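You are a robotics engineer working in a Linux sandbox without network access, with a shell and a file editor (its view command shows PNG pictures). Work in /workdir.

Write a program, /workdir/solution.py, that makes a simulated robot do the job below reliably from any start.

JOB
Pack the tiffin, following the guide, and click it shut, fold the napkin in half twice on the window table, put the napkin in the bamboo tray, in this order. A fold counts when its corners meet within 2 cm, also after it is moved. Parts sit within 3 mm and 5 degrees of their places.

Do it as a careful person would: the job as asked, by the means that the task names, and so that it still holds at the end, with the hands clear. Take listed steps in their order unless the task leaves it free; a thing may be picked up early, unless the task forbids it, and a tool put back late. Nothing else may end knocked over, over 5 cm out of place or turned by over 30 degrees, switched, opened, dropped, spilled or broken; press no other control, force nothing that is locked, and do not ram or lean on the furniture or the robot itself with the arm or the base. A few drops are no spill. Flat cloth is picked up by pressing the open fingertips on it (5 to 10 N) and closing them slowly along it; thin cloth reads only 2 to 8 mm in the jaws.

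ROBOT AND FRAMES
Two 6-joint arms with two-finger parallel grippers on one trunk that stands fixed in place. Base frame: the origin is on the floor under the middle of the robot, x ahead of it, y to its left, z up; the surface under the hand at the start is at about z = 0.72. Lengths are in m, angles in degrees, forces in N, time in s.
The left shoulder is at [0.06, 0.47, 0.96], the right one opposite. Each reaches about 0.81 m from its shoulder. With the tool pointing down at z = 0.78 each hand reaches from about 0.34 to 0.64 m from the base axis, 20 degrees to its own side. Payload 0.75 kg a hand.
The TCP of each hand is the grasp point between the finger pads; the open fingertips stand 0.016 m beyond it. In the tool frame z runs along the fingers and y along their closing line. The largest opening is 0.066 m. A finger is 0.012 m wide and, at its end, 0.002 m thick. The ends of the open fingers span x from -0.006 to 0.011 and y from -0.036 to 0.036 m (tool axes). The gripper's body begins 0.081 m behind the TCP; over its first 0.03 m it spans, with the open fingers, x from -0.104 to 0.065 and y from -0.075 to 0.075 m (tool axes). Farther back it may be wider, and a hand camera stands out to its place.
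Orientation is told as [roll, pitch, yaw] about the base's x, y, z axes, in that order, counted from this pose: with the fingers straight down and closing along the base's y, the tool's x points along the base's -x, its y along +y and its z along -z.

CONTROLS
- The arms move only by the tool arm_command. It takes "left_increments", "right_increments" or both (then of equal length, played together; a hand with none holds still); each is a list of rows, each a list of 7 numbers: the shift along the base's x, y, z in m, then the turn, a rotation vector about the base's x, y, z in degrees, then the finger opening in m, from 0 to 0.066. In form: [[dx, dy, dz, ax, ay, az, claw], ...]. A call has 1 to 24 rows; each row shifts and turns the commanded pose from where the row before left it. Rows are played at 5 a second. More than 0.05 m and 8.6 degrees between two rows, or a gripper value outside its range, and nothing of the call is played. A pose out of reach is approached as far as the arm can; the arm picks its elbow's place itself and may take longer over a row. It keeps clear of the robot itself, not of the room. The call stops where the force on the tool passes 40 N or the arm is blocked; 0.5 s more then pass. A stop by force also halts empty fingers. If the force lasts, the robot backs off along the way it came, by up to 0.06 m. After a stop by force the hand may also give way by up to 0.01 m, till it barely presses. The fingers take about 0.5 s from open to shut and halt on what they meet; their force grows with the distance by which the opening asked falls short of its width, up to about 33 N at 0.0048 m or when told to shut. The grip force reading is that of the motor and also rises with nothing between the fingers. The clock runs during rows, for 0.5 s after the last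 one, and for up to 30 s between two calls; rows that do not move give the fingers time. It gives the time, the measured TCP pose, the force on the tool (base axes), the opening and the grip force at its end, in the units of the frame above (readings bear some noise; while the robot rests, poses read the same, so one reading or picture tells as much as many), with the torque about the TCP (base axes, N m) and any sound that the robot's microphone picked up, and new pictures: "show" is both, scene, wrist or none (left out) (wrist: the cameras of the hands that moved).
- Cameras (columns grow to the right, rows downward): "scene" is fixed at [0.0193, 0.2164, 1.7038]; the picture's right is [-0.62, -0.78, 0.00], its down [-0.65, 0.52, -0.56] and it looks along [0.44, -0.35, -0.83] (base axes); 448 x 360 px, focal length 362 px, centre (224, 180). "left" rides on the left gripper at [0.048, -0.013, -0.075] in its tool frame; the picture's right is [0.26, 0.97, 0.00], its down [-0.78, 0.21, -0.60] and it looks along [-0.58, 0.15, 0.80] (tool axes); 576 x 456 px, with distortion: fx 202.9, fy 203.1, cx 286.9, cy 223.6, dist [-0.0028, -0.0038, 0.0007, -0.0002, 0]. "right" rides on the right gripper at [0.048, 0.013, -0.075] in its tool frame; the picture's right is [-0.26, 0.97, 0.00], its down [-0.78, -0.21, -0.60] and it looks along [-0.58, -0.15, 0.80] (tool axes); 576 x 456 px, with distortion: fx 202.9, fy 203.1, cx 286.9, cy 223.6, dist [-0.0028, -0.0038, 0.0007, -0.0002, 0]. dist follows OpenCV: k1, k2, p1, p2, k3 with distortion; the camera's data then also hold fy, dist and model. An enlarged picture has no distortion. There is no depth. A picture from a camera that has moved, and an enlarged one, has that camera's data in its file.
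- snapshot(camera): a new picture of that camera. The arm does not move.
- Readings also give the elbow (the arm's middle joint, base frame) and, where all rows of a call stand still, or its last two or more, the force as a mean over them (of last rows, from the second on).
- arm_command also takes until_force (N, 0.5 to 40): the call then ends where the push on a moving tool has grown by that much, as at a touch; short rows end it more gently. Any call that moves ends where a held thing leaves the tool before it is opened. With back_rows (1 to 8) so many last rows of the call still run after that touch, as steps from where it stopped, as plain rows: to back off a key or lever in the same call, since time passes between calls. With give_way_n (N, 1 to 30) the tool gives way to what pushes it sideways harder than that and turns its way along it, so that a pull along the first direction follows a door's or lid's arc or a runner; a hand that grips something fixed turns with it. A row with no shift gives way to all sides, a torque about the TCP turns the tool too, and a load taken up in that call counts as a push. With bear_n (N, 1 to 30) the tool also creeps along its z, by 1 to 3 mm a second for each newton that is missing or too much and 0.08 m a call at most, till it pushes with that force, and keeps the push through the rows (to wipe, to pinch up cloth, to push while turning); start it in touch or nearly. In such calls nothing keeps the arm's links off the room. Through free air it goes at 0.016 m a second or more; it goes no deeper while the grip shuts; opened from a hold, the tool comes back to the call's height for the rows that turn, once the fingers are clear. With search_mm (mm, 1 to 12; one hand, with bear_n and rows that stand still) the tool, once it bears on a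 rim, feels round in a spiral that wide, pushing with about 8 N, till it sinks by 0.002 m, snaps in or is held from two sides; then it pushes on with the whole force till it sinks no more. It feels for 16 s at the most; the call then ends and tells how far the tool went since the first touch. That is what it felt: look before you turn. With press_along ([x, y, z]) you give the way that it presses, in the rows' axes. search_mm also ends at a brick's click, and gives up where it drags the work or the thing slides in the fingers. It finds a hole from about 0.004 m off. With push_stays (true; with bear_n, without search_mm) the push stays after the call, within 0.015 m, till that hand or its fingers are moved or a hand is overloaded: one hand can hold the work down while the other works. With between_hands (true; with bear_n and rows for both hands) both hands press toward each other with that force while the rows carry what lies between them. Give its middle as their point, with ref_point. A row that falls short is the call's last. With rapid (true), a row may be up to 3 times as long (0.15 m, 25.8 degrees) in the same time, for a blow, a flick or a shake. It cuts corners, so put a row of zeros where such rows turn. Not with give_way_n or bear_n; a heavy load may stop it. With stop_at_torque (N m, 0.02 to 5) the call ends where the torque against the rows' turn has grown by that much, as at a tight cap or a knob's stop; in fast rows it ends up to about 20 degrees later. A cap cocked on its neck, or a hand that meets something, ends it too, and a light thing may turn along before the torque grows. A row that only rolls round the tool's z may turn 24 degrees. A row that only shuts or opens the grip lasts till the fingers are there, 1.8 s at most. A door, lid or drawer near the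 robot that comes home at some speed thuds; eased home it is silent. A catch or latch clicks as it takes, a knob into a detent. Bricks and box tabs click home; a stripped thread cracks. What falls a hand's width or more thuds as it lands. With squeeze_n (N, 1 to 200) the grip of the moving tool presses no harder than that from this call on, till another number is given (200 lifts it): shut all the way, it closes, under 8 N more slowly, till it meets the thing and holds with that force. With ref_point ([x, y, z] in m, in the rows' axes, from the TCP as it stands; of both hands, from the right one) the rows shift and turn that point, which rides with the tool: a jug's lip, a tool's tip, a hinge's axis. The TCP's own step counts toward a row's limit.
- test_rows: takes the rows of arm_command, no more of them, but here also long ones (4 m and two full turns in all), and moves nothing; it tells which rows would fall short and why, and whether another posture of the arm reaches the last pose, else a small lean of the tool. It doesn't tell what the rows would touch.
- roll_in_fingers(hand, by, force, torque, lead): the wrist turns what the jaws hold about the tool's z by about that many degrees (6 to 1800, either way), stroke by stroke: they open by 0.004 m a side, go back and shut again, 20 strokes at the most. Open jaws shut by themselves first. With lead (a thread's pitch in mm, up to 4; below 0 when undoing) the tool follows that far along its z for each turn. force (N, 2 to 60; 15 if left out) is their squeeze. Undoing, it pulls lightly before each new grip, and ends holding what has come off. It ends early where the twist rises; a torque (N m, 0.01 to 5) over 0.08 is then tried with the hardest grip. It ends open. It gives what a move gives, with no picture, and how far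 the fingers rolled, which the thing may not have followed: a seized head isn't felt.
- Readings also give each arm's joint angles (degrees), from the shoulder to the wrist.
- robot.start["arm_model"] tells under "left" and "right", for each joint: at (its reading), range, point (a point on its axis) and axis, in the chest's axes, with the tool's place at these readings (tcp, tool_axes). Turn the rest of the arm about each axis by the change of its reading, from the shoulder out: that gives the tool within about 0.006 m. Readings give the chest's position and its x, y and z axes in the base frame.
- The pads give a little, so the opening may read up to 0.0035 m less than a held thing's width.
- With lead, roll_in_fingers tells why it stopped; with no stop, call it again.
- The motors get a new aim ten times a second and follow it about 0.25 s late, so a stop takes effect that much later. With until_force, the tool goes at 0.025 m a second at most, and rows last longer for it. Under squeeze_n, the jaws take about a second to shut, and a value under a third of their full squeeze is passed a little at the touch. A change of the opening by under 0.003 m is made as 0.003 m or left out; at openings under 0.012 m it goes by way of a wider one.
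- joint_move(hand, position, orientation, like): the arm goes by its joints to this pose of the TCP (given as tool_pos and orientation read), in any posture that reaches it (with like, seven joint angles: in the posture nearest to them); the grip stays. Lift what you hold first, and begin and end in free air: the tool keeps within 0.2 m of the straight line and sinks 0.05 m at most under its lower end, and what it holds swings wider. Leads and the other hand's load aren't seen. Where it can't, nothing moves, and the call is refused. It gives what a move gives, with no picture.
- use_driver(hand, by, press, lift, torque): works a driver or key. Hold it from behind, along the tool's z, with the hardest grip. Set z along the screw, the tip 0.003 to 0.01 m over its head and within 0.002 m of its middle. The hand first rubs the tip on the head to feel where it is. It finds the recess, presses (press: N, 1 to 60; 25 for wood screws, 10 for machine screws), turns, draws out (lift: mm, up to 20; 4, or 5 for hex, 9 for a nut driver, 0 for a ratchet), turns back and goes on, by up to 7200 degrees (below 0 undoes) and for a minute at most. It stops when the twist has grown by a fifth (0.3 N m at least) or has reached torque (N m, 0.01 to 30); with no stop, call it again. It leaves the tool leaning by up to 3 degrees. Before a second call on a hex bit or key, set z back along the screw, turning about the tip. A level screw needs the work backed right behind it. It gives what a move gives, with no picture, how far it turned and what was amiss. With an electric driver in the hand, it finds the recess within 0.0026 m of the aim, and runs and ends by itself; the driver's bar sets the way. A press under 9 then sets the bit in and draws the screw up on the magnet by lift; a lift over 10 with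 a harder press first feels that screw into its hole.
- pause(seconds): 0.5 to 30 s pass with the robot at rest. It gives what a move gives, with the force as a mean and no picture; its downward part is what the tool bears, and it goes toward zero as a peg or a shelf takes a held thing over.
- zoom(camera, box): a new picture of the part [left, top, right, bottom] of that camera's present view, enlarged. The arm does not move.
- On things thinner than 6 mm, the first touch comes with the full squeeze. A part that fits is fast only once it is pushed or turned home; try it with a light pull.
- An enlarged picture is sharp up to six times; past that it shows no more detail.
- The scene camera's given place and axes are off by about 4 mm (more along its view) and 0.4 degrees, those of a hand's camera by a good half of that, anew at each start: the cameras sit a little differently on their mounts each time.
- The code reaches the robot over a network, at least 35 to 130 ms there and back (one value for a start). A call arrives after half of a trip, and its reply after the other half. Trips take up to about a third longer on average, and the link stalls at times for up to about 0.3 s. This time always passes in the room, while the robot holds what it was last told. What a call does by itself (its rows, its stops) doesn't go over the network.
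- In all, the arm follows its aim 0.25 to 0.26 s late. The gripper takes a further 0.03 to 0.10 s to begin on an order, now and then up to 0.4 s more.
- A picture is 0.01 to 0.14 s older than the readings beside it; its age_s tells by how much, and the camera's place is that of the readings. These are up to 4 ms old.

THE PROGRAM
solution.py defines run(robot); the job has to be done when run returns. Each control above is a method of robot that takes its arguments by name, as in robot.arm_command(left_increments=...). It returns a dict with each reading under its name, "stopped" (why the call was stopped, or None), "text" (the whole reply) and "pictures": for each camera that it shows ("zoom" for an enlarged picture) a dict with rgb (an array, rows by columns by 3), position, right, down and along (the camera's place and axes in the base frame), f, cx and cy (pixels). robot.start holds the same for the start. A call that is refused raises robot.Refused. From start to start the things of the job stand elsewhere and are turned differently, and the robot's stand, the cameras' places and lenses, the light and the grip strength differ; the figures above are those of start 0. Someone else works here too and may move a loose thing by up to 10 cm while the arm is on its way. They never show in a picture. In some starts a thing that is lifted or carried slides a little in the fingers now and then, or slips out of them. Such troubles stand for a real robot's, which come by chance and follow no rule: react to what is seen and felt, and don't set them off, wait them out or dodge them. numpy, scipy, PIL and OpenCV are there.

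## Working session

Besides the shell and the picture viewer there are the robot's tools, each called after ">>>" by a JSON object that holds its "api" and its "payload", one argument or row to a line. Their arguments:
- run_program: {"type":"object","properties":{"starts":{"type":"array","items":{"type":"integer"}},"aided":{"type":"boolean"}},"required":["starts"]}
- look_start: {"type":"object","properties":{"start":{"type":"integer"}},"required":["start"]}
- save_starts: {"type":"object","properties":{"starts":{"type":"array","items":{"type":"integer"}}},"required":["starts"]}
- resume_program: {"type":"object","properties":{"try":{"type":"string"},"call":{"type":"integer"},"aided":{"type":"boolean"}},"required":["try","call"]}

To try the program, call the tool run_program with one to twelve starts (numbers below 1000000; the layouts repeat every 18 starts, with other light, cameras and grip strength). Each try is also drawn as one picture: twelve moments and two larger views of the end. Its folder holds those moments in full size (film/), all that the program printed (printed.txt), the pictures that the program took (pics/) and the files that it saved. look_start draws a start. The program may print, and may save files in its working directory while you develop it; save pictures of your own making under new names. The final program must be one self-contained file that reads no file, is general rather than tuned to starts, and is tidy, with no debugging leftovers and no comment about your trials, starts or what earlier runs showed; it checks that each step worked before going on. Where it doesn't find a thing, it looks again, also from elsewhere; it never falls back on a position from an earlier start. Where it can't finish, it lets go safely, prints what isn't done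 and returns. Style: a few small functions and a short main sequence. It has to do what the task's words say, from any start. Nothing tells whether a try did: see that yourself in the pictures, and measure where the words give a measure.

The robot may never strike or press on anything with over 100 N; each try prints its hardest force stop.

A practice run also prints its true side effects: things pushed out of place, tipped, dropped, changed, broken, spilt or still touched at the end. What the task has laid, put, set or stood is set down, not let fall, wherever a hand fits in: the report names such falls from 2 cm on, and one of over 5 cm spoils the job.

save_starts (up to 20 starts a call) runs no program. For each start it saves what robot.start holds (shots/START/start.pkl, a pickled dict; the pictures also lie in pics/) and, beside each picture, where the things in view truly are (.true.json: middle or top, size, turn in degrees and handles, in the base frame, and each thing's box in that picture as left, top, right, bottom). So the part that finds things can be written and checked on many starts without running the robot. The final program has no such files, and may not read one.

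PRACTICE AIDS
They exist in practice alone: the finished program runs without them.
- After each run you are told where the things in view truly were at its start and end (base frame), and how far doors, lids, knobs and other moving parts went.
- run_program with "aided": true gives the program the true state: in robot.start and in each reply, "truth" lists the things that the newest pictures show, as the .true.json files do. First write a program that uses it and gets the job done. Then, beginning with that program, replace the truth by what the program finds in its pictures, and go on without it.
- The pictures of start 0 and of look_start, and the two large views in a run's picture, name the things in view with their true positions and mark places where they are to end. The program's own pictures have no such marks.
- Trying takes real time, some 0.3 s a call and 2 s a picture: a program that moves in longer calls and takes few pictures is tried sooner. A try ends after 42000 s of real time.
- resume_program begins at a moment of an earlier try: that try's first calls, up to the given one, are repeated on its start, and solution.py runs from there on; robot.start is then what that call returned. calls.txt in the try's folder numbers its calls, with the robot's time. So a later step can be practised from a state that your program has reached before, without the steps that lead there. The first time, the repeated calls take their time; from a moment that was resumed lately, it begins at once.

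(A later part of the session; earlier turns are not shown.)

View /workdir/v/a.png

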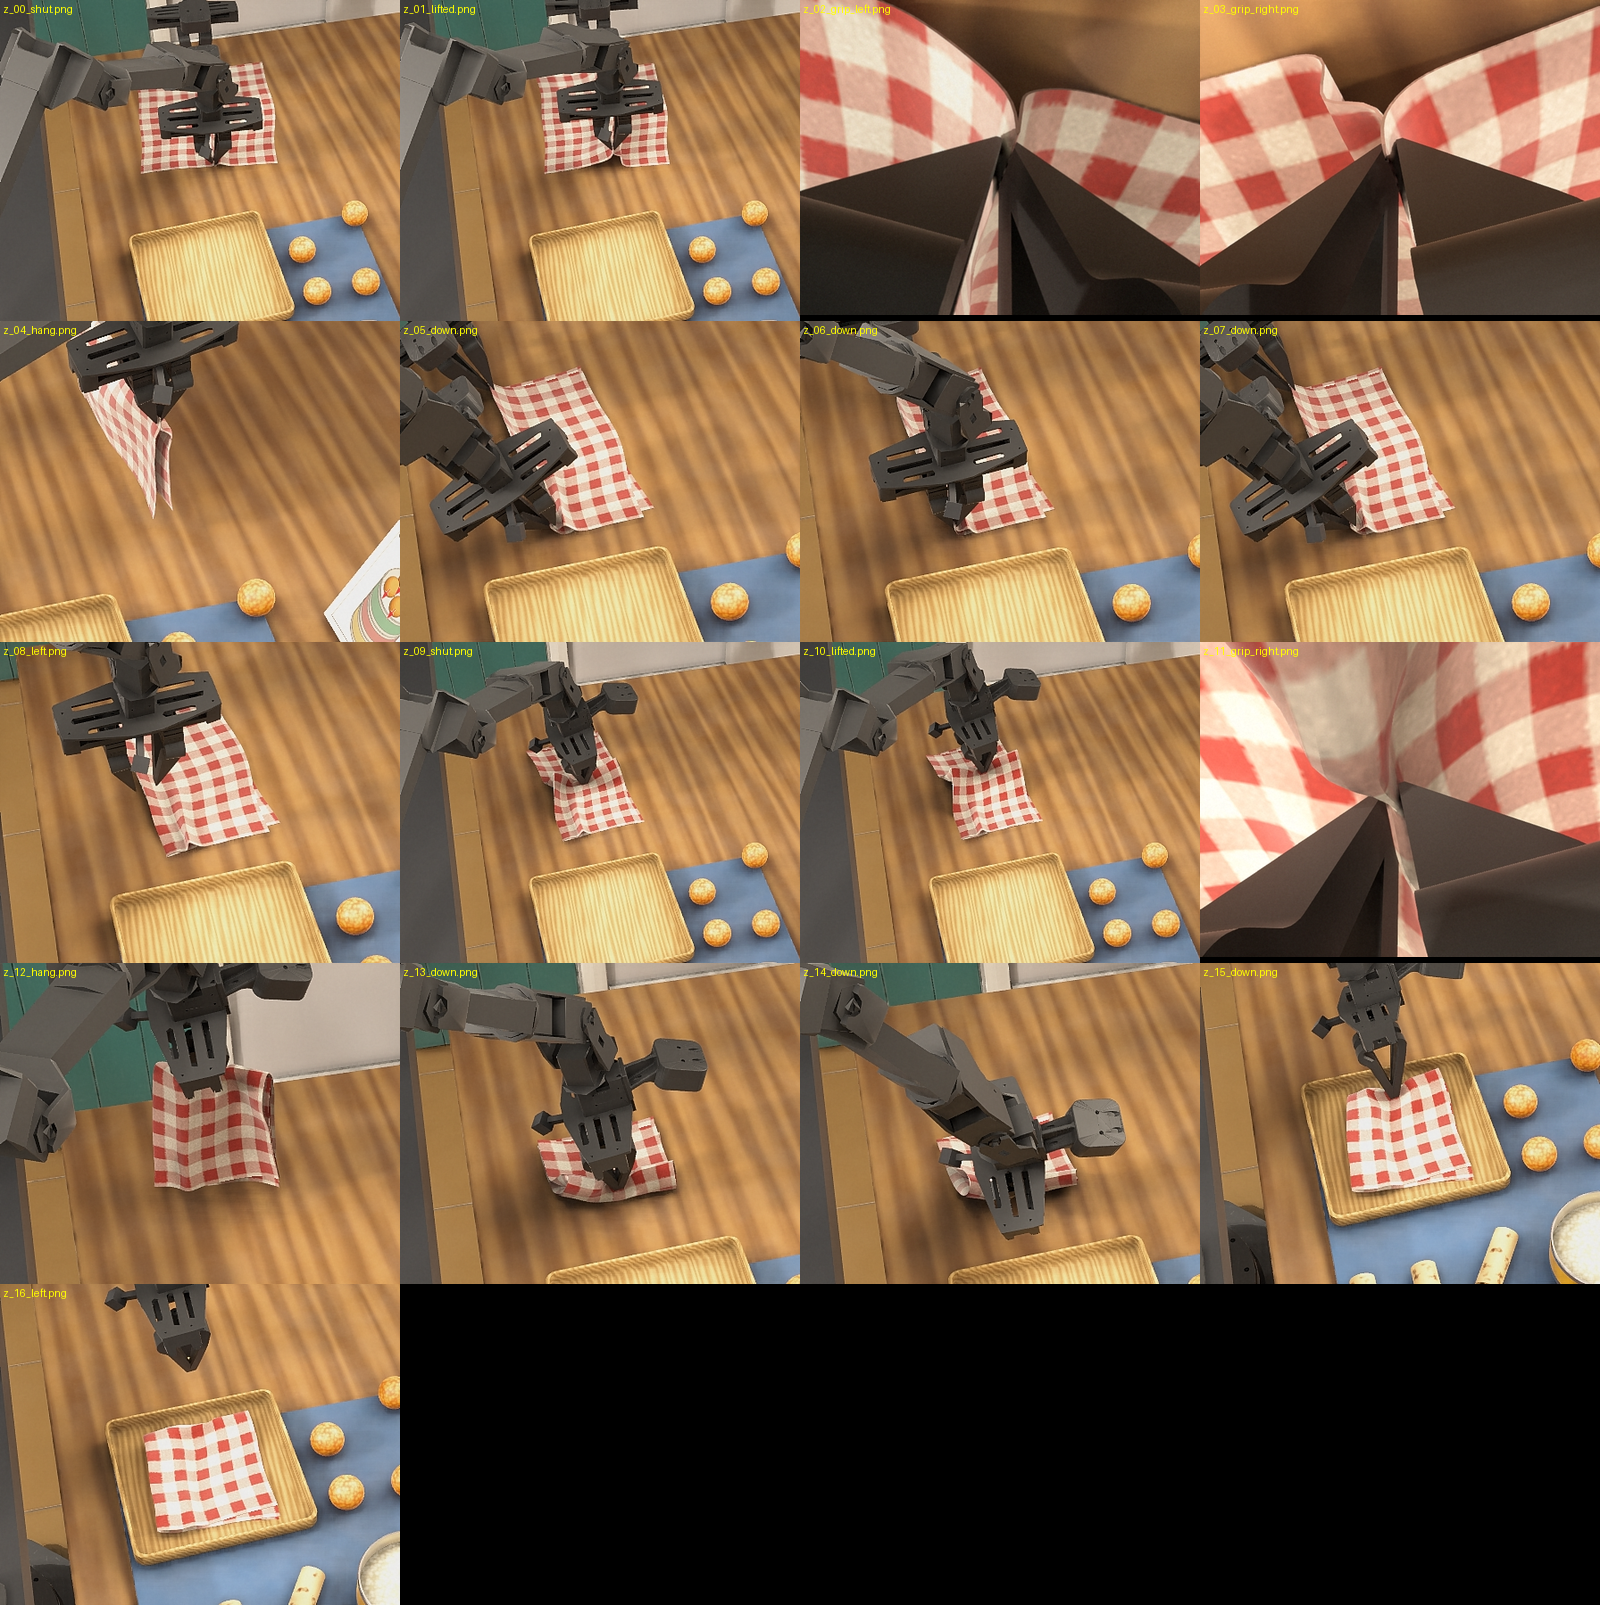

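```bash
cd /workdir
cat > a.py <<'E'
from off import *
ims=[]
for s in (3,5,7,8):
    d=load(f'runs/041_start{s}/state.pkl',s)
    print(s,[(i,v.tag,v.arm.side[0]) for i,v in enumerate(d.views)])
    v=d.views[13]; o=[t for t in v.truth if t['name']=='napkin'][0]
    c=np.array([mine(d,k) for k in o['own_corners']]); print((c*1e3).round())
    m=c.mean(0); u=unit(c[1]-c[0]+c[2]-c[3]); w=unit(c[3]-c[0]+c[2]-c[1])
    g=np.arange(-.15,.15,.0005); P3=m+g[:,None,None]*w+g[None,:,None]*u; P3[...,2]=.721
    im=cv2.remap(v.rgb,np.float32(v.project(P3)),None,cv2.INTER_LINEAR); im=np.uint8(np.clip(im,0,255)).copy()
    for k in (40,300,560): im[k,::4]=(0,0,255); im[::4,k]=(0,0,255)
    ims.append(im)
mont(ims,cols=2,w=600)
E
python3 a.py; grep -n "" runs/041_start8/calls.txt | sed -n '70,110p' | cut -c1-150
```

```text
3 [(0, 'survey', 'r'), (1, 'survey', 'r'), (2, 'survey', 'r'), (3, 'survey', 'r'), (4, 'survey', 'r'), (5, 'survey', 'r'), (6, 'right', 'r'), (7, 'right', 'r'), (8, 'left', 'l'), (9, 'left', 'l'), (10, 'left', 'l'), (11, 'left', 'l'), (12, 'left', 'l'), (13, '', 'l'), (14, '', 'l'), (15, '', 'l'), (16, '', 'r'), (17, 'pressed', 'l'), (18, 'pressed', 'r'), (19, 'shut', 'l'), (20, 'shut', 'r'), (21, '', 'l'), (22, '', 'r'), (23, '', 'l'), (24, '', 'l'), (25, 'pressed', 'r'), (26, 'shut', 'r'), (27, '', 'r')]
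[[311. 237. 721.]
 [291. -22. 721.]
 [553. -46. 721.]
 [573. 214. 722.]]
5 [(0, 'survey', 'r'), (1, 'survey', 'r'), (2, 'survey', 'r'), (3, 'survey', 'r'), (4, 'survey', 'r'), (5, 'survey', 'r'), (6, 'right', 'r'), (7, 'right', 'r'), (8, 'left', 'l'), (9, 'left', 'l'), (10, 'left', 'l'), (11, 'left', 'l'), (12, 'left', 'l'), (13, '', 'l'), (14, '', 'l'), (15, '', 'l'), (16, '', 'r'), (17, 'pressed', 'l'), (18, 'pressed', 'r'), (19, 'shut', 'l'), (20, 'shut', 'r'), (21, '', 'l'), (22, '', 'r'), (23, '', 'l'), (24, '', 'l'), (25, 'pressed', 'r'), (26, 'shut', 'r'), (27, '', 'r')]
[[260. 248. 721.]
 [226. -10. 721.]
 [486. -48. 721.]
 [520. 210. 722.]]
7 [(0, 'survey', 'r'), (1, 'survey', 'r'), (2, 'survey', 'r'), (3, 'survey', 'r'), (4, 'survey', 'r'), (5, 'survey', 'r'), (6, 'right', 'r'), (7, 'right', 'r'), (8, 'left', 'l'), (9, 'left', 'l'), (10, 'left', 'l'), (11, 'left', 'l'), (12, 'left', 'l'), (13, '', 'l'), (14, '', 'l'), (15, '', 'l'), (16, '', 'r'), (17, 'pressed', 'l'), (18, 'pressed', 'r'), (19, 'shut', 'l'), (20, 'shut', 'r'), (21, '', 'l'), (22, '', 'r'), (23, '', 'l'), (24, '', 'l'), (25, 'pressed', 'r'), (26, 'shut', 'r'), (27, '', 'r')]
[[315. 262. 721.]
 [249.  10. 721.]
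 [502. -60. 721.]
 [569. 191. 722.]]
8 [(0, 'survey', 'r'), (1, 'survey', 'r'), (2, 'survey', 'r'), (3, 'survey', 'r'), (4, 'survey', 'r'), (5, 'survey', 'r'), (6, 'right', 'r'), (7, 'right', 'r'), (8, 'left', 'l'), (9, 'left', 'l'), (10, 'left', 'l'), (11, 'left', 'l'), (12, 'left', 'l'), (13, '', 'l'), (14, '', 'l'), (15, '', 'l'), (16, '', 'r'), (17, 'pressed', 'l'), (18, 'pressed', 'r'), (19, 'shut', 'l'), (20, 'shut', 'r'), (21, '', 'l'), (22, '', 'r'), (23, '', 'l'), (24, '', 'l'), (25, 'pressed', 'r'), (26, 'shut', 'r'), (27, '', 'r')]
[[269. 226. 721.]
 [272. -34. 721.]
 [535. -34. 721.]
 [532. 226. 722.]]
70:70 121.7 s arm_command
71:71 122.6 s arm_command
72:72 122.7 s zoom
73:73 124.3 s arm_command
74:74 127.7 s arm_command
75:75 127.8 s zoom
76:76 132.6 s arm_command
77:77 133.6 s arm_command
78:78 133.7 s zoom
79:79 134.8 s arm_command
80:80 137.5 s arm_command
81:81 137.5 s zoom
82:82 142.0 s arm_command
83:83 145.8 s arm_command
84:84 145.9 s snapshot
85:85 149.5 s arm_command
86:86 149.6 s snapshot
87:87 153.8 s arm_command
88:88 157.0 s arm_command
89:89 158.2 s arm_command
90:90 159.2 s arm_command
91:91 160.1 s arm_command
92:92 160.9 s arm_command
93:93 163.3 s arm_command
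94:94 164.4 s arm_command
95:95 164.5 s snapshot
96:96 168.2 s arm_command
97:97 170.3 s arm_command
98:98 172.8 s arm_command
99:99 174.9 s arm_command
100:100 175.0 s snapshot
101:101 175.1 s zoom
102:102 176.2 s arm_command
103:103 177.1 s arm_command
104:104 178.1 s arm_command
105:105 178.9 s arm_command
106:106 179.0 s zoom
107:107 179.2 s snapshot
108:108 179.3 s zoom
109:109 182.4 s arm_command
110:110 182.5 s zoom
```

View /workdir/v/a.png

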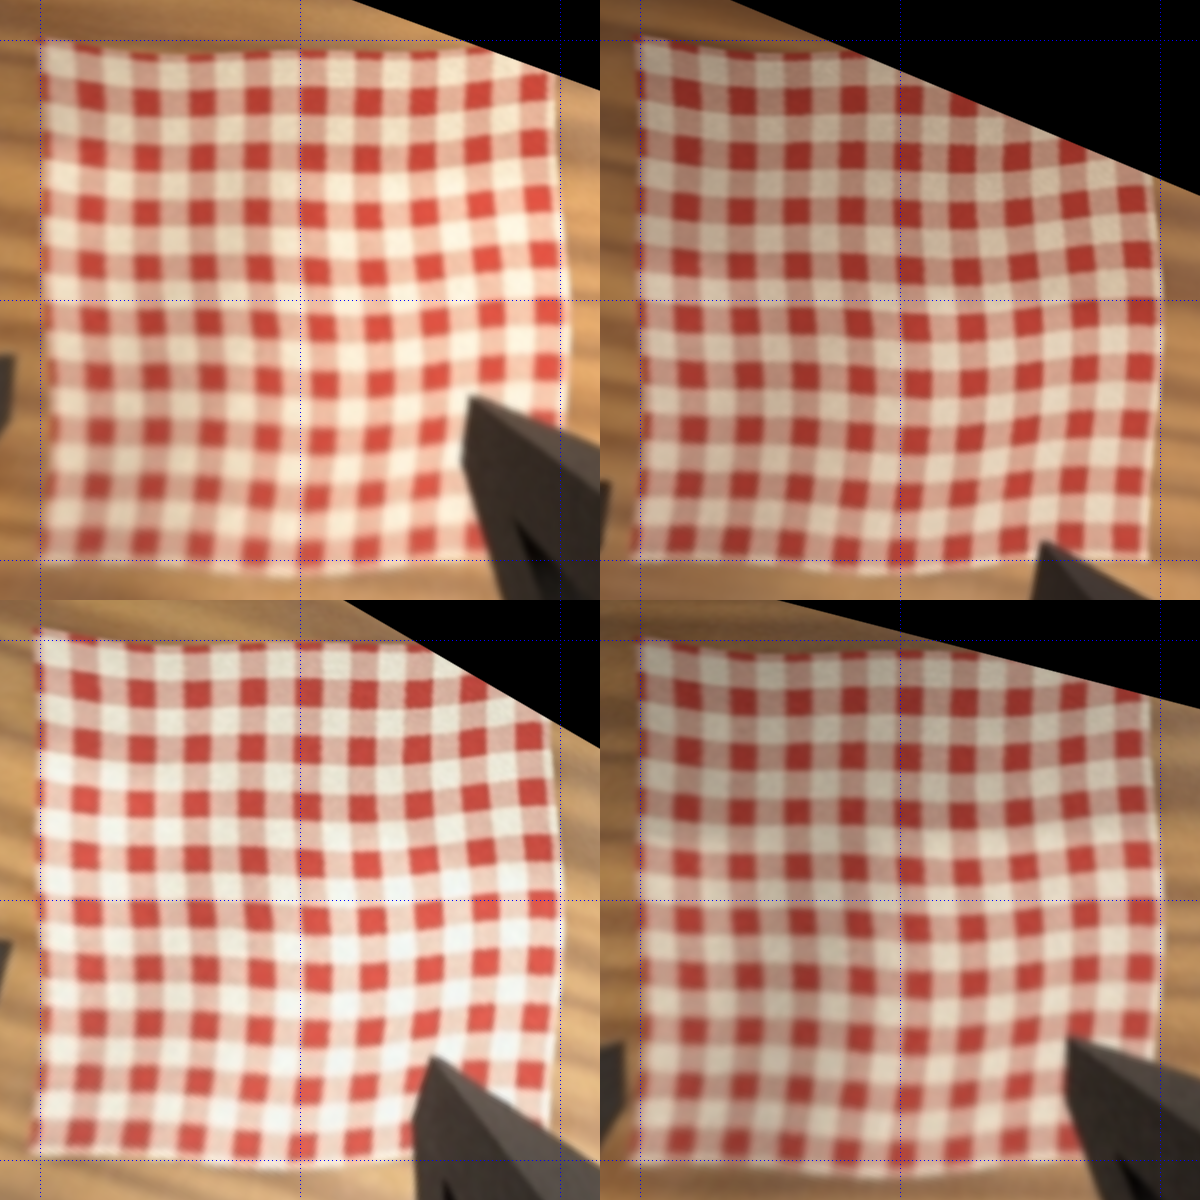

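```bash
cd /workdir; cat > a.py <<'E'
from off import *
ims=[]
for s in (3,5,7,8):
    d=load(f'runs/041_start{s}/state.pkl',s)
    for i in (17,19,18,20):
        v=d.views[i]; tip=v.from_tool(TIP); u=v.project(tip).astype(int)
        im=np.uint8(np.clip(v.rgb,0,255))[max(0,u[1]-100):u[1]+50,u[0]-110:u[0]+110]; ims.append(im)
mont(ims,cols=4,w=440)
E
python3 a.py
```

```text
(no output)
```

View /workdir/v/a.png

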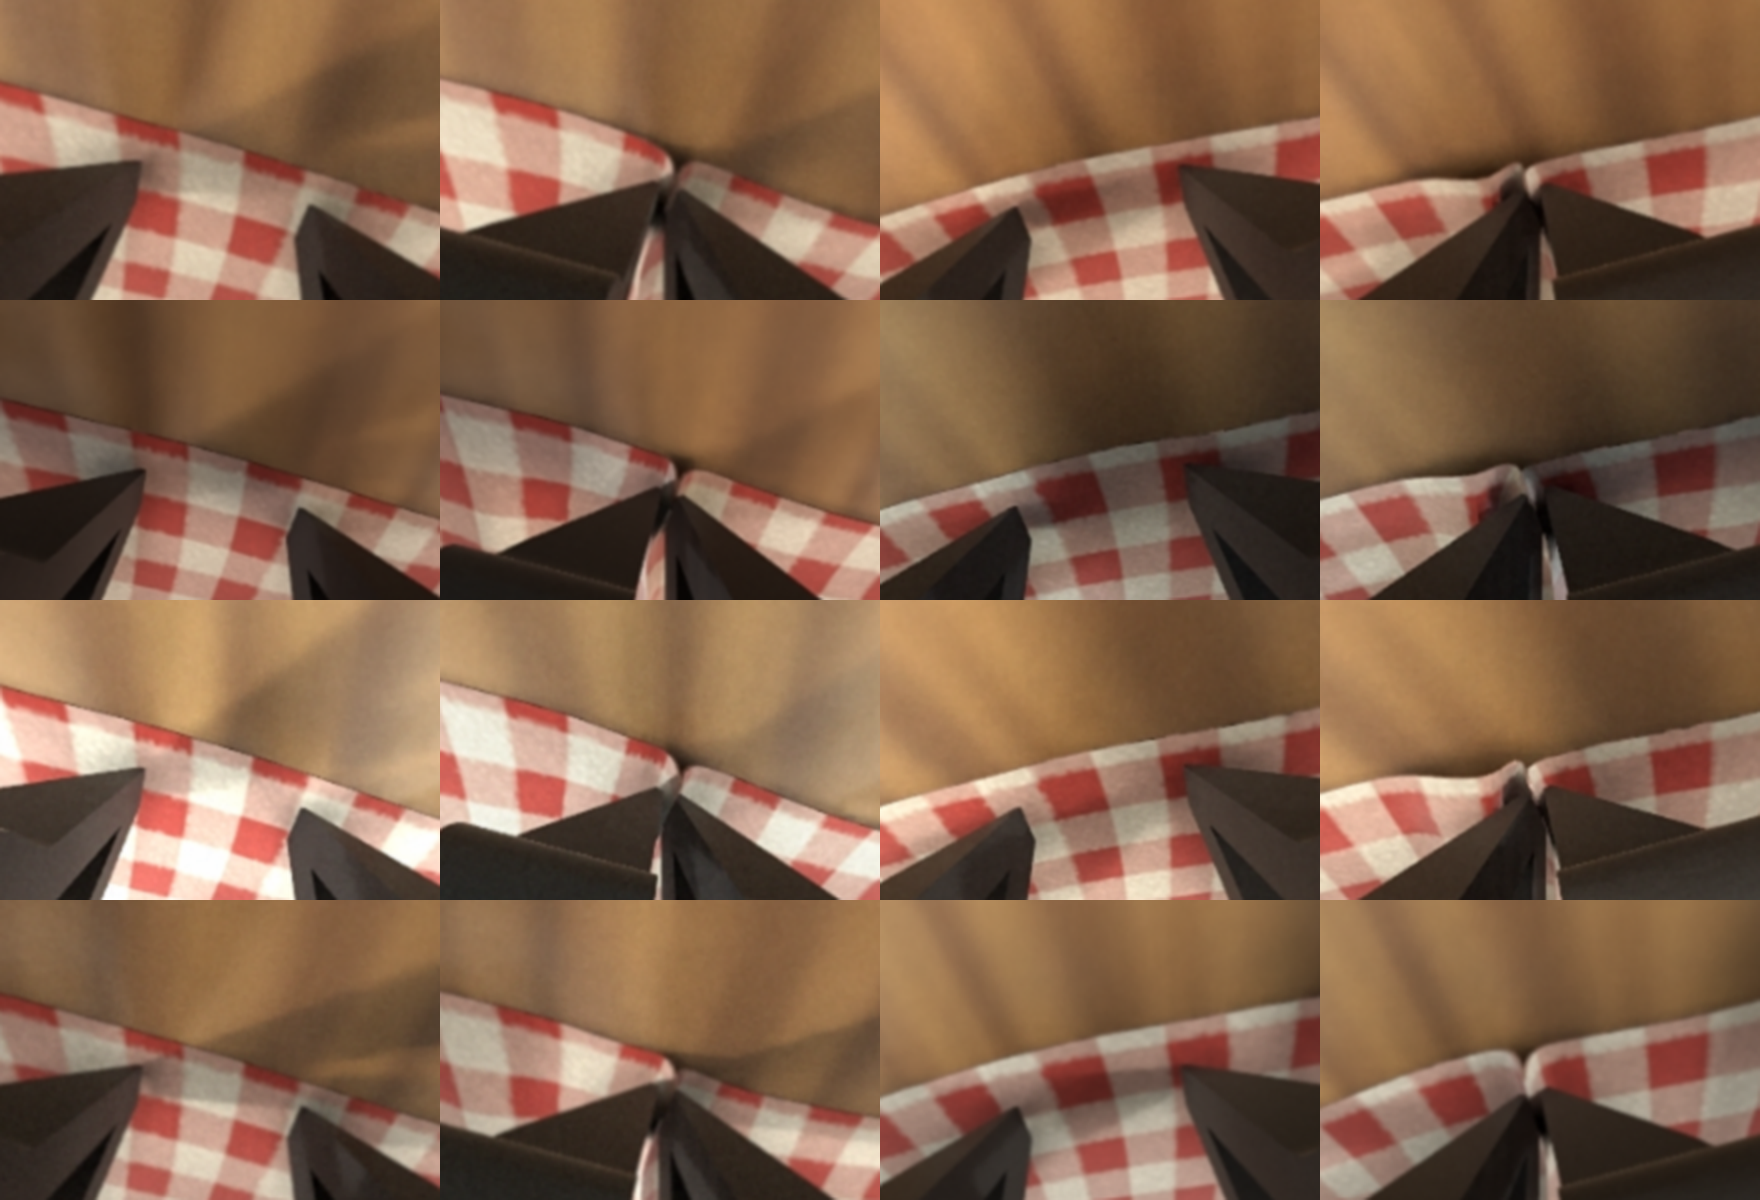

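```bash
cd /workdir; cp src/70_napkin.py old/70_napkin_B4.py; python3 - <<'E'
s=open('src/70_napkin.py').read()
head=s[:s.index('def levelling(arm):')]
new='''def levelling(arm):
    """The row that turns a hand about its fingertips till both stand equally high."""
    line = arm.rot[:, 1]
    spin = np.cross(line, at(line, 0))
    return [*np.cross(arm.rot @ TIP, spin), *np.degrees(spin), arm.opening]


def pinch(poses):
    """Press the open fingertips on the cloth at these poses and shut them slowly, again if they halt early."""
    press = dict(bear_n=9, press_along=[0, 0, -1])
    creep = {arm: 0.004 * unit(at(pos - arm.shoulder, 0)) for arm, (pos, _) in poses.items()}
    for height in (0.035, 0.014):
        settle({arm: (pos - creep[arm] + height * UP, rot) for arm, (pos, rot) in poses.items()}, height / 8)
    play({arm: [[*-creep[arm] / 9, 0, 0, 0, arm.opening]] * 9 for arm in poses}, **press)
    play({arm: [levelling(arm)] + [[0] * 6 + [arm.opening]] * 2 for arm in poses}, **press)
    DEBUG("pressed", poses)
    widths = {arm: np.r_[np.linspace(arm.opening, 0.012, 8)[1:], 0, 0, 0] for arm in poses}
    for _ in range(4):
        play({arm: [[0] * 6 + [w] for w in steps] for arm, steps in widths.items()}, **press)
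        DEBUG("closed", poses)
        widths = {arm: (0.026, 0.026, 0, 0, 0) for arm in poses if arm.width > 0.004 and (arm.squeeze < 25 or arm.width > 0.007)}
        if not widths:
            break
    for arm in poses:
        arm.opening = 0.0
    DEBUG("shut", poses)


def carry(holds, ahead, places, step=0.02):
    """Take what the hands hold through places, each a point for its middle and a turn; give the last poses.

    holds gives each hand's fingertips and orientation for the middle at the origin and no turn. A hand
    that has to lean for its reach does so about the held crease, which lies across the bearing `ahead`.
    """
    ways = {arm: [] for arm in holds}
    for point, spin in places:
        for arm, (tip, rot) in holds.items():
            tip, toward = point + turn(spin * UP) @ tip, ahead + spin
            toward += np.pi * (heading(toward) @ (tip - arm.shoulder) < 0)
            ways[arm].append(arm.reaching(tip, turn(spin * UP) @ rot, toward))
    sweep(ways, step)
    return {arm: way[-1] for arm, way in ways.items()}


def drape(holds, ahead, end, toward, run):
    """Lift pinched cloth till it hangs, brush it along toward a bearing, lay it flat up to `end` and let go."""
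    start, spin = at(np.mean([arm.tip for arm in holds], 0), TABLE_Z), wrap(toward - ahead)
    begin, high = end - run * heading(toward), (HANGING + 0.035) * UP

    def along(*places):
        return [(end + way * heading(toward) + height * UP, spin) for way, height in places]

    settle(carry(holds, ahead, [(start + 0.03 * UP, 0)]), 0.003)
    DEBUG("lifted", holds)
    carry(holds, ahead, [(start + (begin - start) * k + high, spin * k) for k in (0, 0.25, 0.5, 0.75, 1, 1, 1)])
    DEBUG("hang", toward)
    slope = along((0.02 - run, HANGING - 0.003), (-0.1, HANGING - 0.022), (-0.03, 0.028), (0, 0.014))
    settle(carry(holds, ahead, slope, 0.012), 0.004)
    DEBUG("down", toward)
    for arm in holds:
        arm.opening = 0.02
    play({arm: [[0] * 6 + [w] for w in (0.012, 0.02)] for arm in holds})
    carry(holds, ahead, along((0.02, 0.035), (0.025, 0.1)), 0.01)
    DEBUG("left", toward)


def edge_middle(cloth, guess, inward, length=NAPKIN):
    """The middle of a whole side of the napkin, between its two corners."""
    along = np.cross(UP, inward)
    corners = [cloth.corner(guess + sign * along * length / 2, inward, -sign * along) for sign in (1, -1)]
    if any(corner is None for corner in corners):
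        raise Trouble("a corner of the napkin is not in sight")
    return cloth.edge(np.mean(corners, 0), inward)


def first_fold(left, right, box, end):
    """Pinch both ends of the middle line, let the halves hang together, and draw them toward the robot."""
    (middle, sides, angle), inward = box, {left: box[2] - np.pi / 2, right: box[2] + np.pi / 2}
    rots = {arm: hand_pose(yaw, 0.21, yaw) for arm, yaw in inward.items()}
    spots = {arm: middle - heading(yaw) * sides[1] / 2 for arm, yaw in inward.items()}
    left.opening = right.opening = PINCH
    for height in (0.2, 0.11):
        settle({arm: arm.reaching(spots[arm] + height * UP, rots[arm], yaw) for arm, yaw in inward.items()}, height / 8)
    spots = {arm: edge_middle(Cloth([look(arm)], spots[arm], 0.2), spots[arm], heading(yaw)) + INSET * heading(yaw)
             for arm, yaw in inward.items()}
    poses = {arm: arm.reaching(spots[arm], rots[arm], yaw) for arm, yaw in inward.items()}
    pinch(poses)
    half = unit(at(left.tip - right.tip, 0)) * (gap(*spots.values()) - SLACK) / 2
    drape({left: (half, poses[left][1]), right: (-half, poses[right][1])}, bearing(half) + np.pi / 2, end, np.radians(188), 0.17)


def second_fold(arm, box, end):
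    """Pinch the middle of the doubled napkin, let its ends hang together, and draw them away from the tray."""
    middle, _, angle = box
    arm.opening = PINCH
    arm.move(*arm.reaching(middle + 0.16 * UP, hand_pose(angle), angle))
    middle, _, angle = Cloth([look(arm)], middle, 0.2).box()
    DEBUG("aim", middle, box[0])
    pose = arm.reaching(box[0], hand_pose(box[2]), box[2])
    pinch({arm: pose})
    drape({arm: (np.zeros(3), pose[1])}, box[2] + np.pi / 2, end, np.pi / 2, 0.15)


def put_napkin(arm, box, tray):
    """Pinch the folded napkin at its last crease and lay it in the tray."""
    middle, sides, angle = box
    arm.opening, inward = CARRY[0], heading(angle - np.pi / 2)
    arm.move(*arm.reaching(middle - 0.05 * inward + 0.12 * UP, hand_pose(angle), angle))
    crease = Cloth([look(arm)], middle).edge(middle - inward * sides[1] / 2, inward)
    pose = arm.reaching(crease + CARRY[1] * inward, hand_pose(angle), angle)
    pinch({arm: pose})
    drape({arm: (np.zeros(3), pose[1])}, angle + np.pi / 2, at(tray, TRAY_FLOOR) + [0, 0.045, 0], np.pi / 2, 0.15)
'''
open('src/70_napkin.py','w').write(head.replace("PINCH, SLACK = 0.04, 0.002","PINCH, INSET, SLACK = 0.04, 0.03, 0.002")+new)
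E
cat > t_naph.py <<'E'
def napkin_hooks(d):
    L,R=d.L,d.R; d.n=0; m=lambda v:(np.array(v)*1e3).round().astype(int).tolist(); d.stage=1
    def pic(tag,p=P(.39,-.05,.76),h=.2):
        r=d.scene(p,h); cv2.imwrite('z_%02d_%s.png'%(d.n,tag),r['pictures']['zoom']['rgb'][...,::-1]); d.n+=1
    def dbg(tag,*a):
        if DRY or tag in('survey','slid'): return
        if tag=='aim':
            c=np.array([mine(d,k) for k in corners(d)]); e=unit(c[0]+c[3]-c[1]-c[2]); print('   aim',[m((p-c.mean(0))@e) for p in a]); return
        if tag=='closed': d.closed=getattr(d,'closed',[])+[[(round(A.width*1e3,1),round(A.squeeze)) for A in a[0]]]; return
        if tag=='pressed':
            d.closed=[]
            for A in a[0]: d.look(A,tag)
            return
        if tag=='shut':
            for A in a[0]: d.look(A,tag)
            c=np.array([mine(d,k) for k in corners(d)]); o=[]
            for A in a[0]:
                y=unit(at(A.rot[:,1],0)); k=np.argsort(np.linalg.norm(c-A.tip,axis=1))[:2 if d.stage==1 else 4]; o.append(m((c[np.sort(k)]-A.tip)@y))
            print(d.stage,'shut',d.closed if len(d.closed)>1 else '',o,end=' '); return
        if tag=='lifted':
            print('w',[A.width for A in a[0]],end=' ')
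            for A in a[0]: d.look(A,tag)
            return
        pic(tag,P(.39,-.02,.76) if d.stage<3 else P(.39,-.2,.76))
        c=corners(d); B=np.array([heading(a[0]),heading(a[0]+np.pi/2),UP]); k=[2] if tag=='hang' else [0,1]
        if tag=='down': return
        if d.stage==1: print(tag,m((B@(c[1]-c[2]))[k]),m((B@(c[0]-c[3]))[k]),end=' ')
        else: print(tag,m(((c-c.mean(0))@B.T)[:,k].T),end=' ')
        if tag=='left': print('MAX %d'%round(1e3*max(np.linalg.norm(p-q) for p in c for q in c if d.stage>1 or np.linalg.norm(p-q)<.1)),'t=%.0f'%R.reply['t']); d.stage+=1
    globals().update(DEBUG=dbg,nap=lambda *a:None)
    if DRY:
        y=float(os.environ.get('YAW',0)); d.boxes=[(P(.4,.07,.72),P(.26,.26,0),y)]+[(P(.40,.035,.72),P(.13,.26,0),.15)]*2+[(P(.35,-.025,.72),P(.13,.13,0),0.)]
        class Fake:
            def __init__(s,*a): pass
            def box(s): return d.boxes.pop(0)
            def edge(s,p,i): return p
        globals().update(Cloth=Fake,edge_middle=lambda c,g,i:g)
def park(A): A.move(*A.reaching(P(.33,np.sign(A.shoulder[1])*.3,.95),hand_pose(np.sign(A.shoulder[1])*.5)))
def napkin_steps(d,steps):
    L,R=d.L,d.R; edge=d.board[0]-.22; napkin_hooks(d); d.stage=steps[0]; tray=mine(d,d.true('bamboo tray')[0]['centre'])
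    if 1 in steps:
        box=survey(L,P(edge+.2,.1,TABLE_Z))
        for _ in range(3):
            if gap(box[0]+.1*heading(box[2]-np.pi/2),R.shoulder)<.6 and box[0][0]>.33: break
            mid=P(max(.39,edge+.16),.06,TABLE_Z); slide_napkin(L,box[0],mid-box[0]); box=survey(L,mid)
        first_fold(L,R,box,P(.34,.025,TABLE_Z)); park(R)
    if 2 in steps:
        box=survey(L,P(.4,.03,TABLE_Z)); park(L); second_fold(R,box,P(.35,.04,TABLE_Z))
    if 3 in steps:
        box=survey(R,P(.35,-.02,TABLE_Z)); put_napkin(R,box,tray)
E
cat > t16.py <<'E'
def run(robot):
    d=Dev(robot); L,R=d.L,d.R; hook(d); c=d.true('napkin')[0]['centre']; k=int(1e3*c[0]+1e3*c[1])%3
    globals()['CARRY']=((.03,.004),(.045,.014),(.04,.03))[k]; print('CARRY',CARRY)
    try:
        L.move(P(.3,.3,.95)); d.calib(); calibL(d); napkin_steps(d,(1,2,3))
    except Trouble as e: print('TROUBLE',e)
    finally: d.save()
E
cat t_common.py t_naph.py t16.py > t.py; ./build.sh t.py; for y in -.3 .3; do YAW=$y DRY=1 python3 dry.py 8 | tail -2; done
python3 - <<'E'
import json
for s in range(18):
    T=json.load(open(f'/workdir/shots/{s}/pics/000_scene.true.json'))['things']; g=lambda n:[o['centre'][:2] for o in T if o['name']==n]
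    c=g('napkin')[0]; print(s,int(1e3*c[0]+1e3*c[1])%3,c,'tray',g('bamboo tray'),'yel',g('yellow rice tin'),'board',g('blue board'))
E
```

```text
calib 523 0.25
calibL 848 0.08
calib 523 0.25
calibL 848 0.08
0 0 [0.421, 0.065] tray [[0.367, -0.292]] yel [[0.53, -0.465]] board [[0.435, -0.49]]
1 0 [0.452, 0.172] tray [[0.415, -0.239]] yel [[0.578, -0.411]] board [[0.483, -0.437]]
2 0 [0.445, 0.134] tray [[0.417, -0.241]] yel [[0.575, -0.418]] board [[0.479, -0.441]]
3 0 [0.433, 0.092] tray [[0.367, -0.265]] yel [[0.53, -0.465]] board [[0.435, -0.49]]
4 2 [0.361, 0.124] tray [[0.364, -0.257]] yel [[0.528, -0.429]] board [[0.433, -0.455]]
5 1 [0.371, 0.098] tray [[0.367, -0.292]] yel [[0.549, -0.444]] board [[0.435, -0.49]]
6 1 [0.429, 0.079] tray [[0.367, -0.292]] yel [[0.53, -0.465]] board [[0.435, -0.49]]
7 2 [0.403, 0.103] tray [[0.363, -0.289]] yel [[0.525, -0.463]] board [[0.43, -0.488]]
8 1 [0.398, 0.098] tray [[0.314, -0.304]] yel [[0.53, -0.465]] board [[0.435, -0.49]]
9 2 [0.445, 0.154] tray [[0.419, -0.235]] yel [[0.588, -0.419]] board [[0.486, -0.433]]
10 0 [0.437, 0.136] tray [[0.367, -0.284]] yel [[0.535, -0.452]] board [[0.44, -0.48]]
11 0 [0.433, 0.131] tray [[0.373, -0.269]] yel [[0.526, -0.451]] board [[0.429, -0.471]]
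12 1 [0.392, 0.161] tray [[0.367, -0.292]] yel [[0.53, -0.465]] board [[0.435, -0.49]]
13 2 [0.478, 0.127] tray [[0.367, -0.292]] yel [[0.53, -0.465]] board [[0.435, -0.49]]
14 0 [0.516, 0.141] tray [[0.417, -0.242]] yel [[0.58, -0.415]] board [[0.485, -0.44]]
15 0 [0.506, 0.154] tray [[0.41, -0.215]] yel [[0.58, -0.415]] board [[0.485, -0.44]]
16 1 [0.43, 0.123] tray [[0.37, -0.272]] yel [[0.526, -0.457]] board [[0.437, -0.47]]
17 2 [0.355, 0.082] tray [[0.367, -0.292]] yel [[0.53, -0.465]] board [[0.435, -0.49]]Traceback (most recent call last):
  File "/workdir/dry.py", line 35, in <module>
    G['run'](r); print('dry ok',r.t,r.calls)
    ~~~~~~~~^^^
  File "solution.py", line 930, in run
    L.move(P(.3,.3,.95)); d.calib(); calibL(d); napkin_steps(d,(1,2,3))
                                                ~~~~~~~~~~~~^^^^^^^^^^^
  File "solution.py", line 915, in napkin_steps
    L,R=d.L,d.R; edge=d.board[0]-.22; napkin_hooks(d); d.stage=steps[0]; tray=mine(d,d.true('bamboo tray')[0]['centre'])
                                      ~~~~~~~~~~~~^^^
  File "solution.py", line 906, in napkin_hooks
    if DRY:
       ^^^
NameError: name 'DRY' is not defined
Traceback (most recent call last):
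  File "/workdir/dry.py", line 35, in <module>
    G['run'](r); print('dry ok',r.t,r.calls)
    ~~~~~~~~^^^
  File "solution.py", line 930, in run
    L.move(P(.3,.3,.95)); d.calib(); calibL(d); napkin_steps(d,(1,2,3))
                                                ~~~~~~~~~~~~^^^^^^^^^^^
  File "solution.py", line 915, in napkin_steps
    L,R=d.L,d.R; edge=d.board[0]-.22; napkin_hooks(d); d.stage=steps[0]; tray=mine(d,d.true('bamboo tray')[0]['centre'])
                                      ~~~~~~~~~~~~^^^
  File "solution.py", line 906, in napkin_hooks
    if DRY:
       ^^^
NameError: name 'DRY' is not defined
```

```bash
cd /workdir; echo "DRY=bool(os.environ.get('DRY'))" >> t_common.py; cat t_common.py t_naph.py t16.py > t.py; ./build.sh t.py; for y in -.3 .3; do YAW=$y DRY=1 python3 dry.py 8 2>&1| tail -2; done
```

```text
calibL 848 0.08
dry ok 167.99999999999997 69
calibL 848 0.08
dry ok 168.2 69
```

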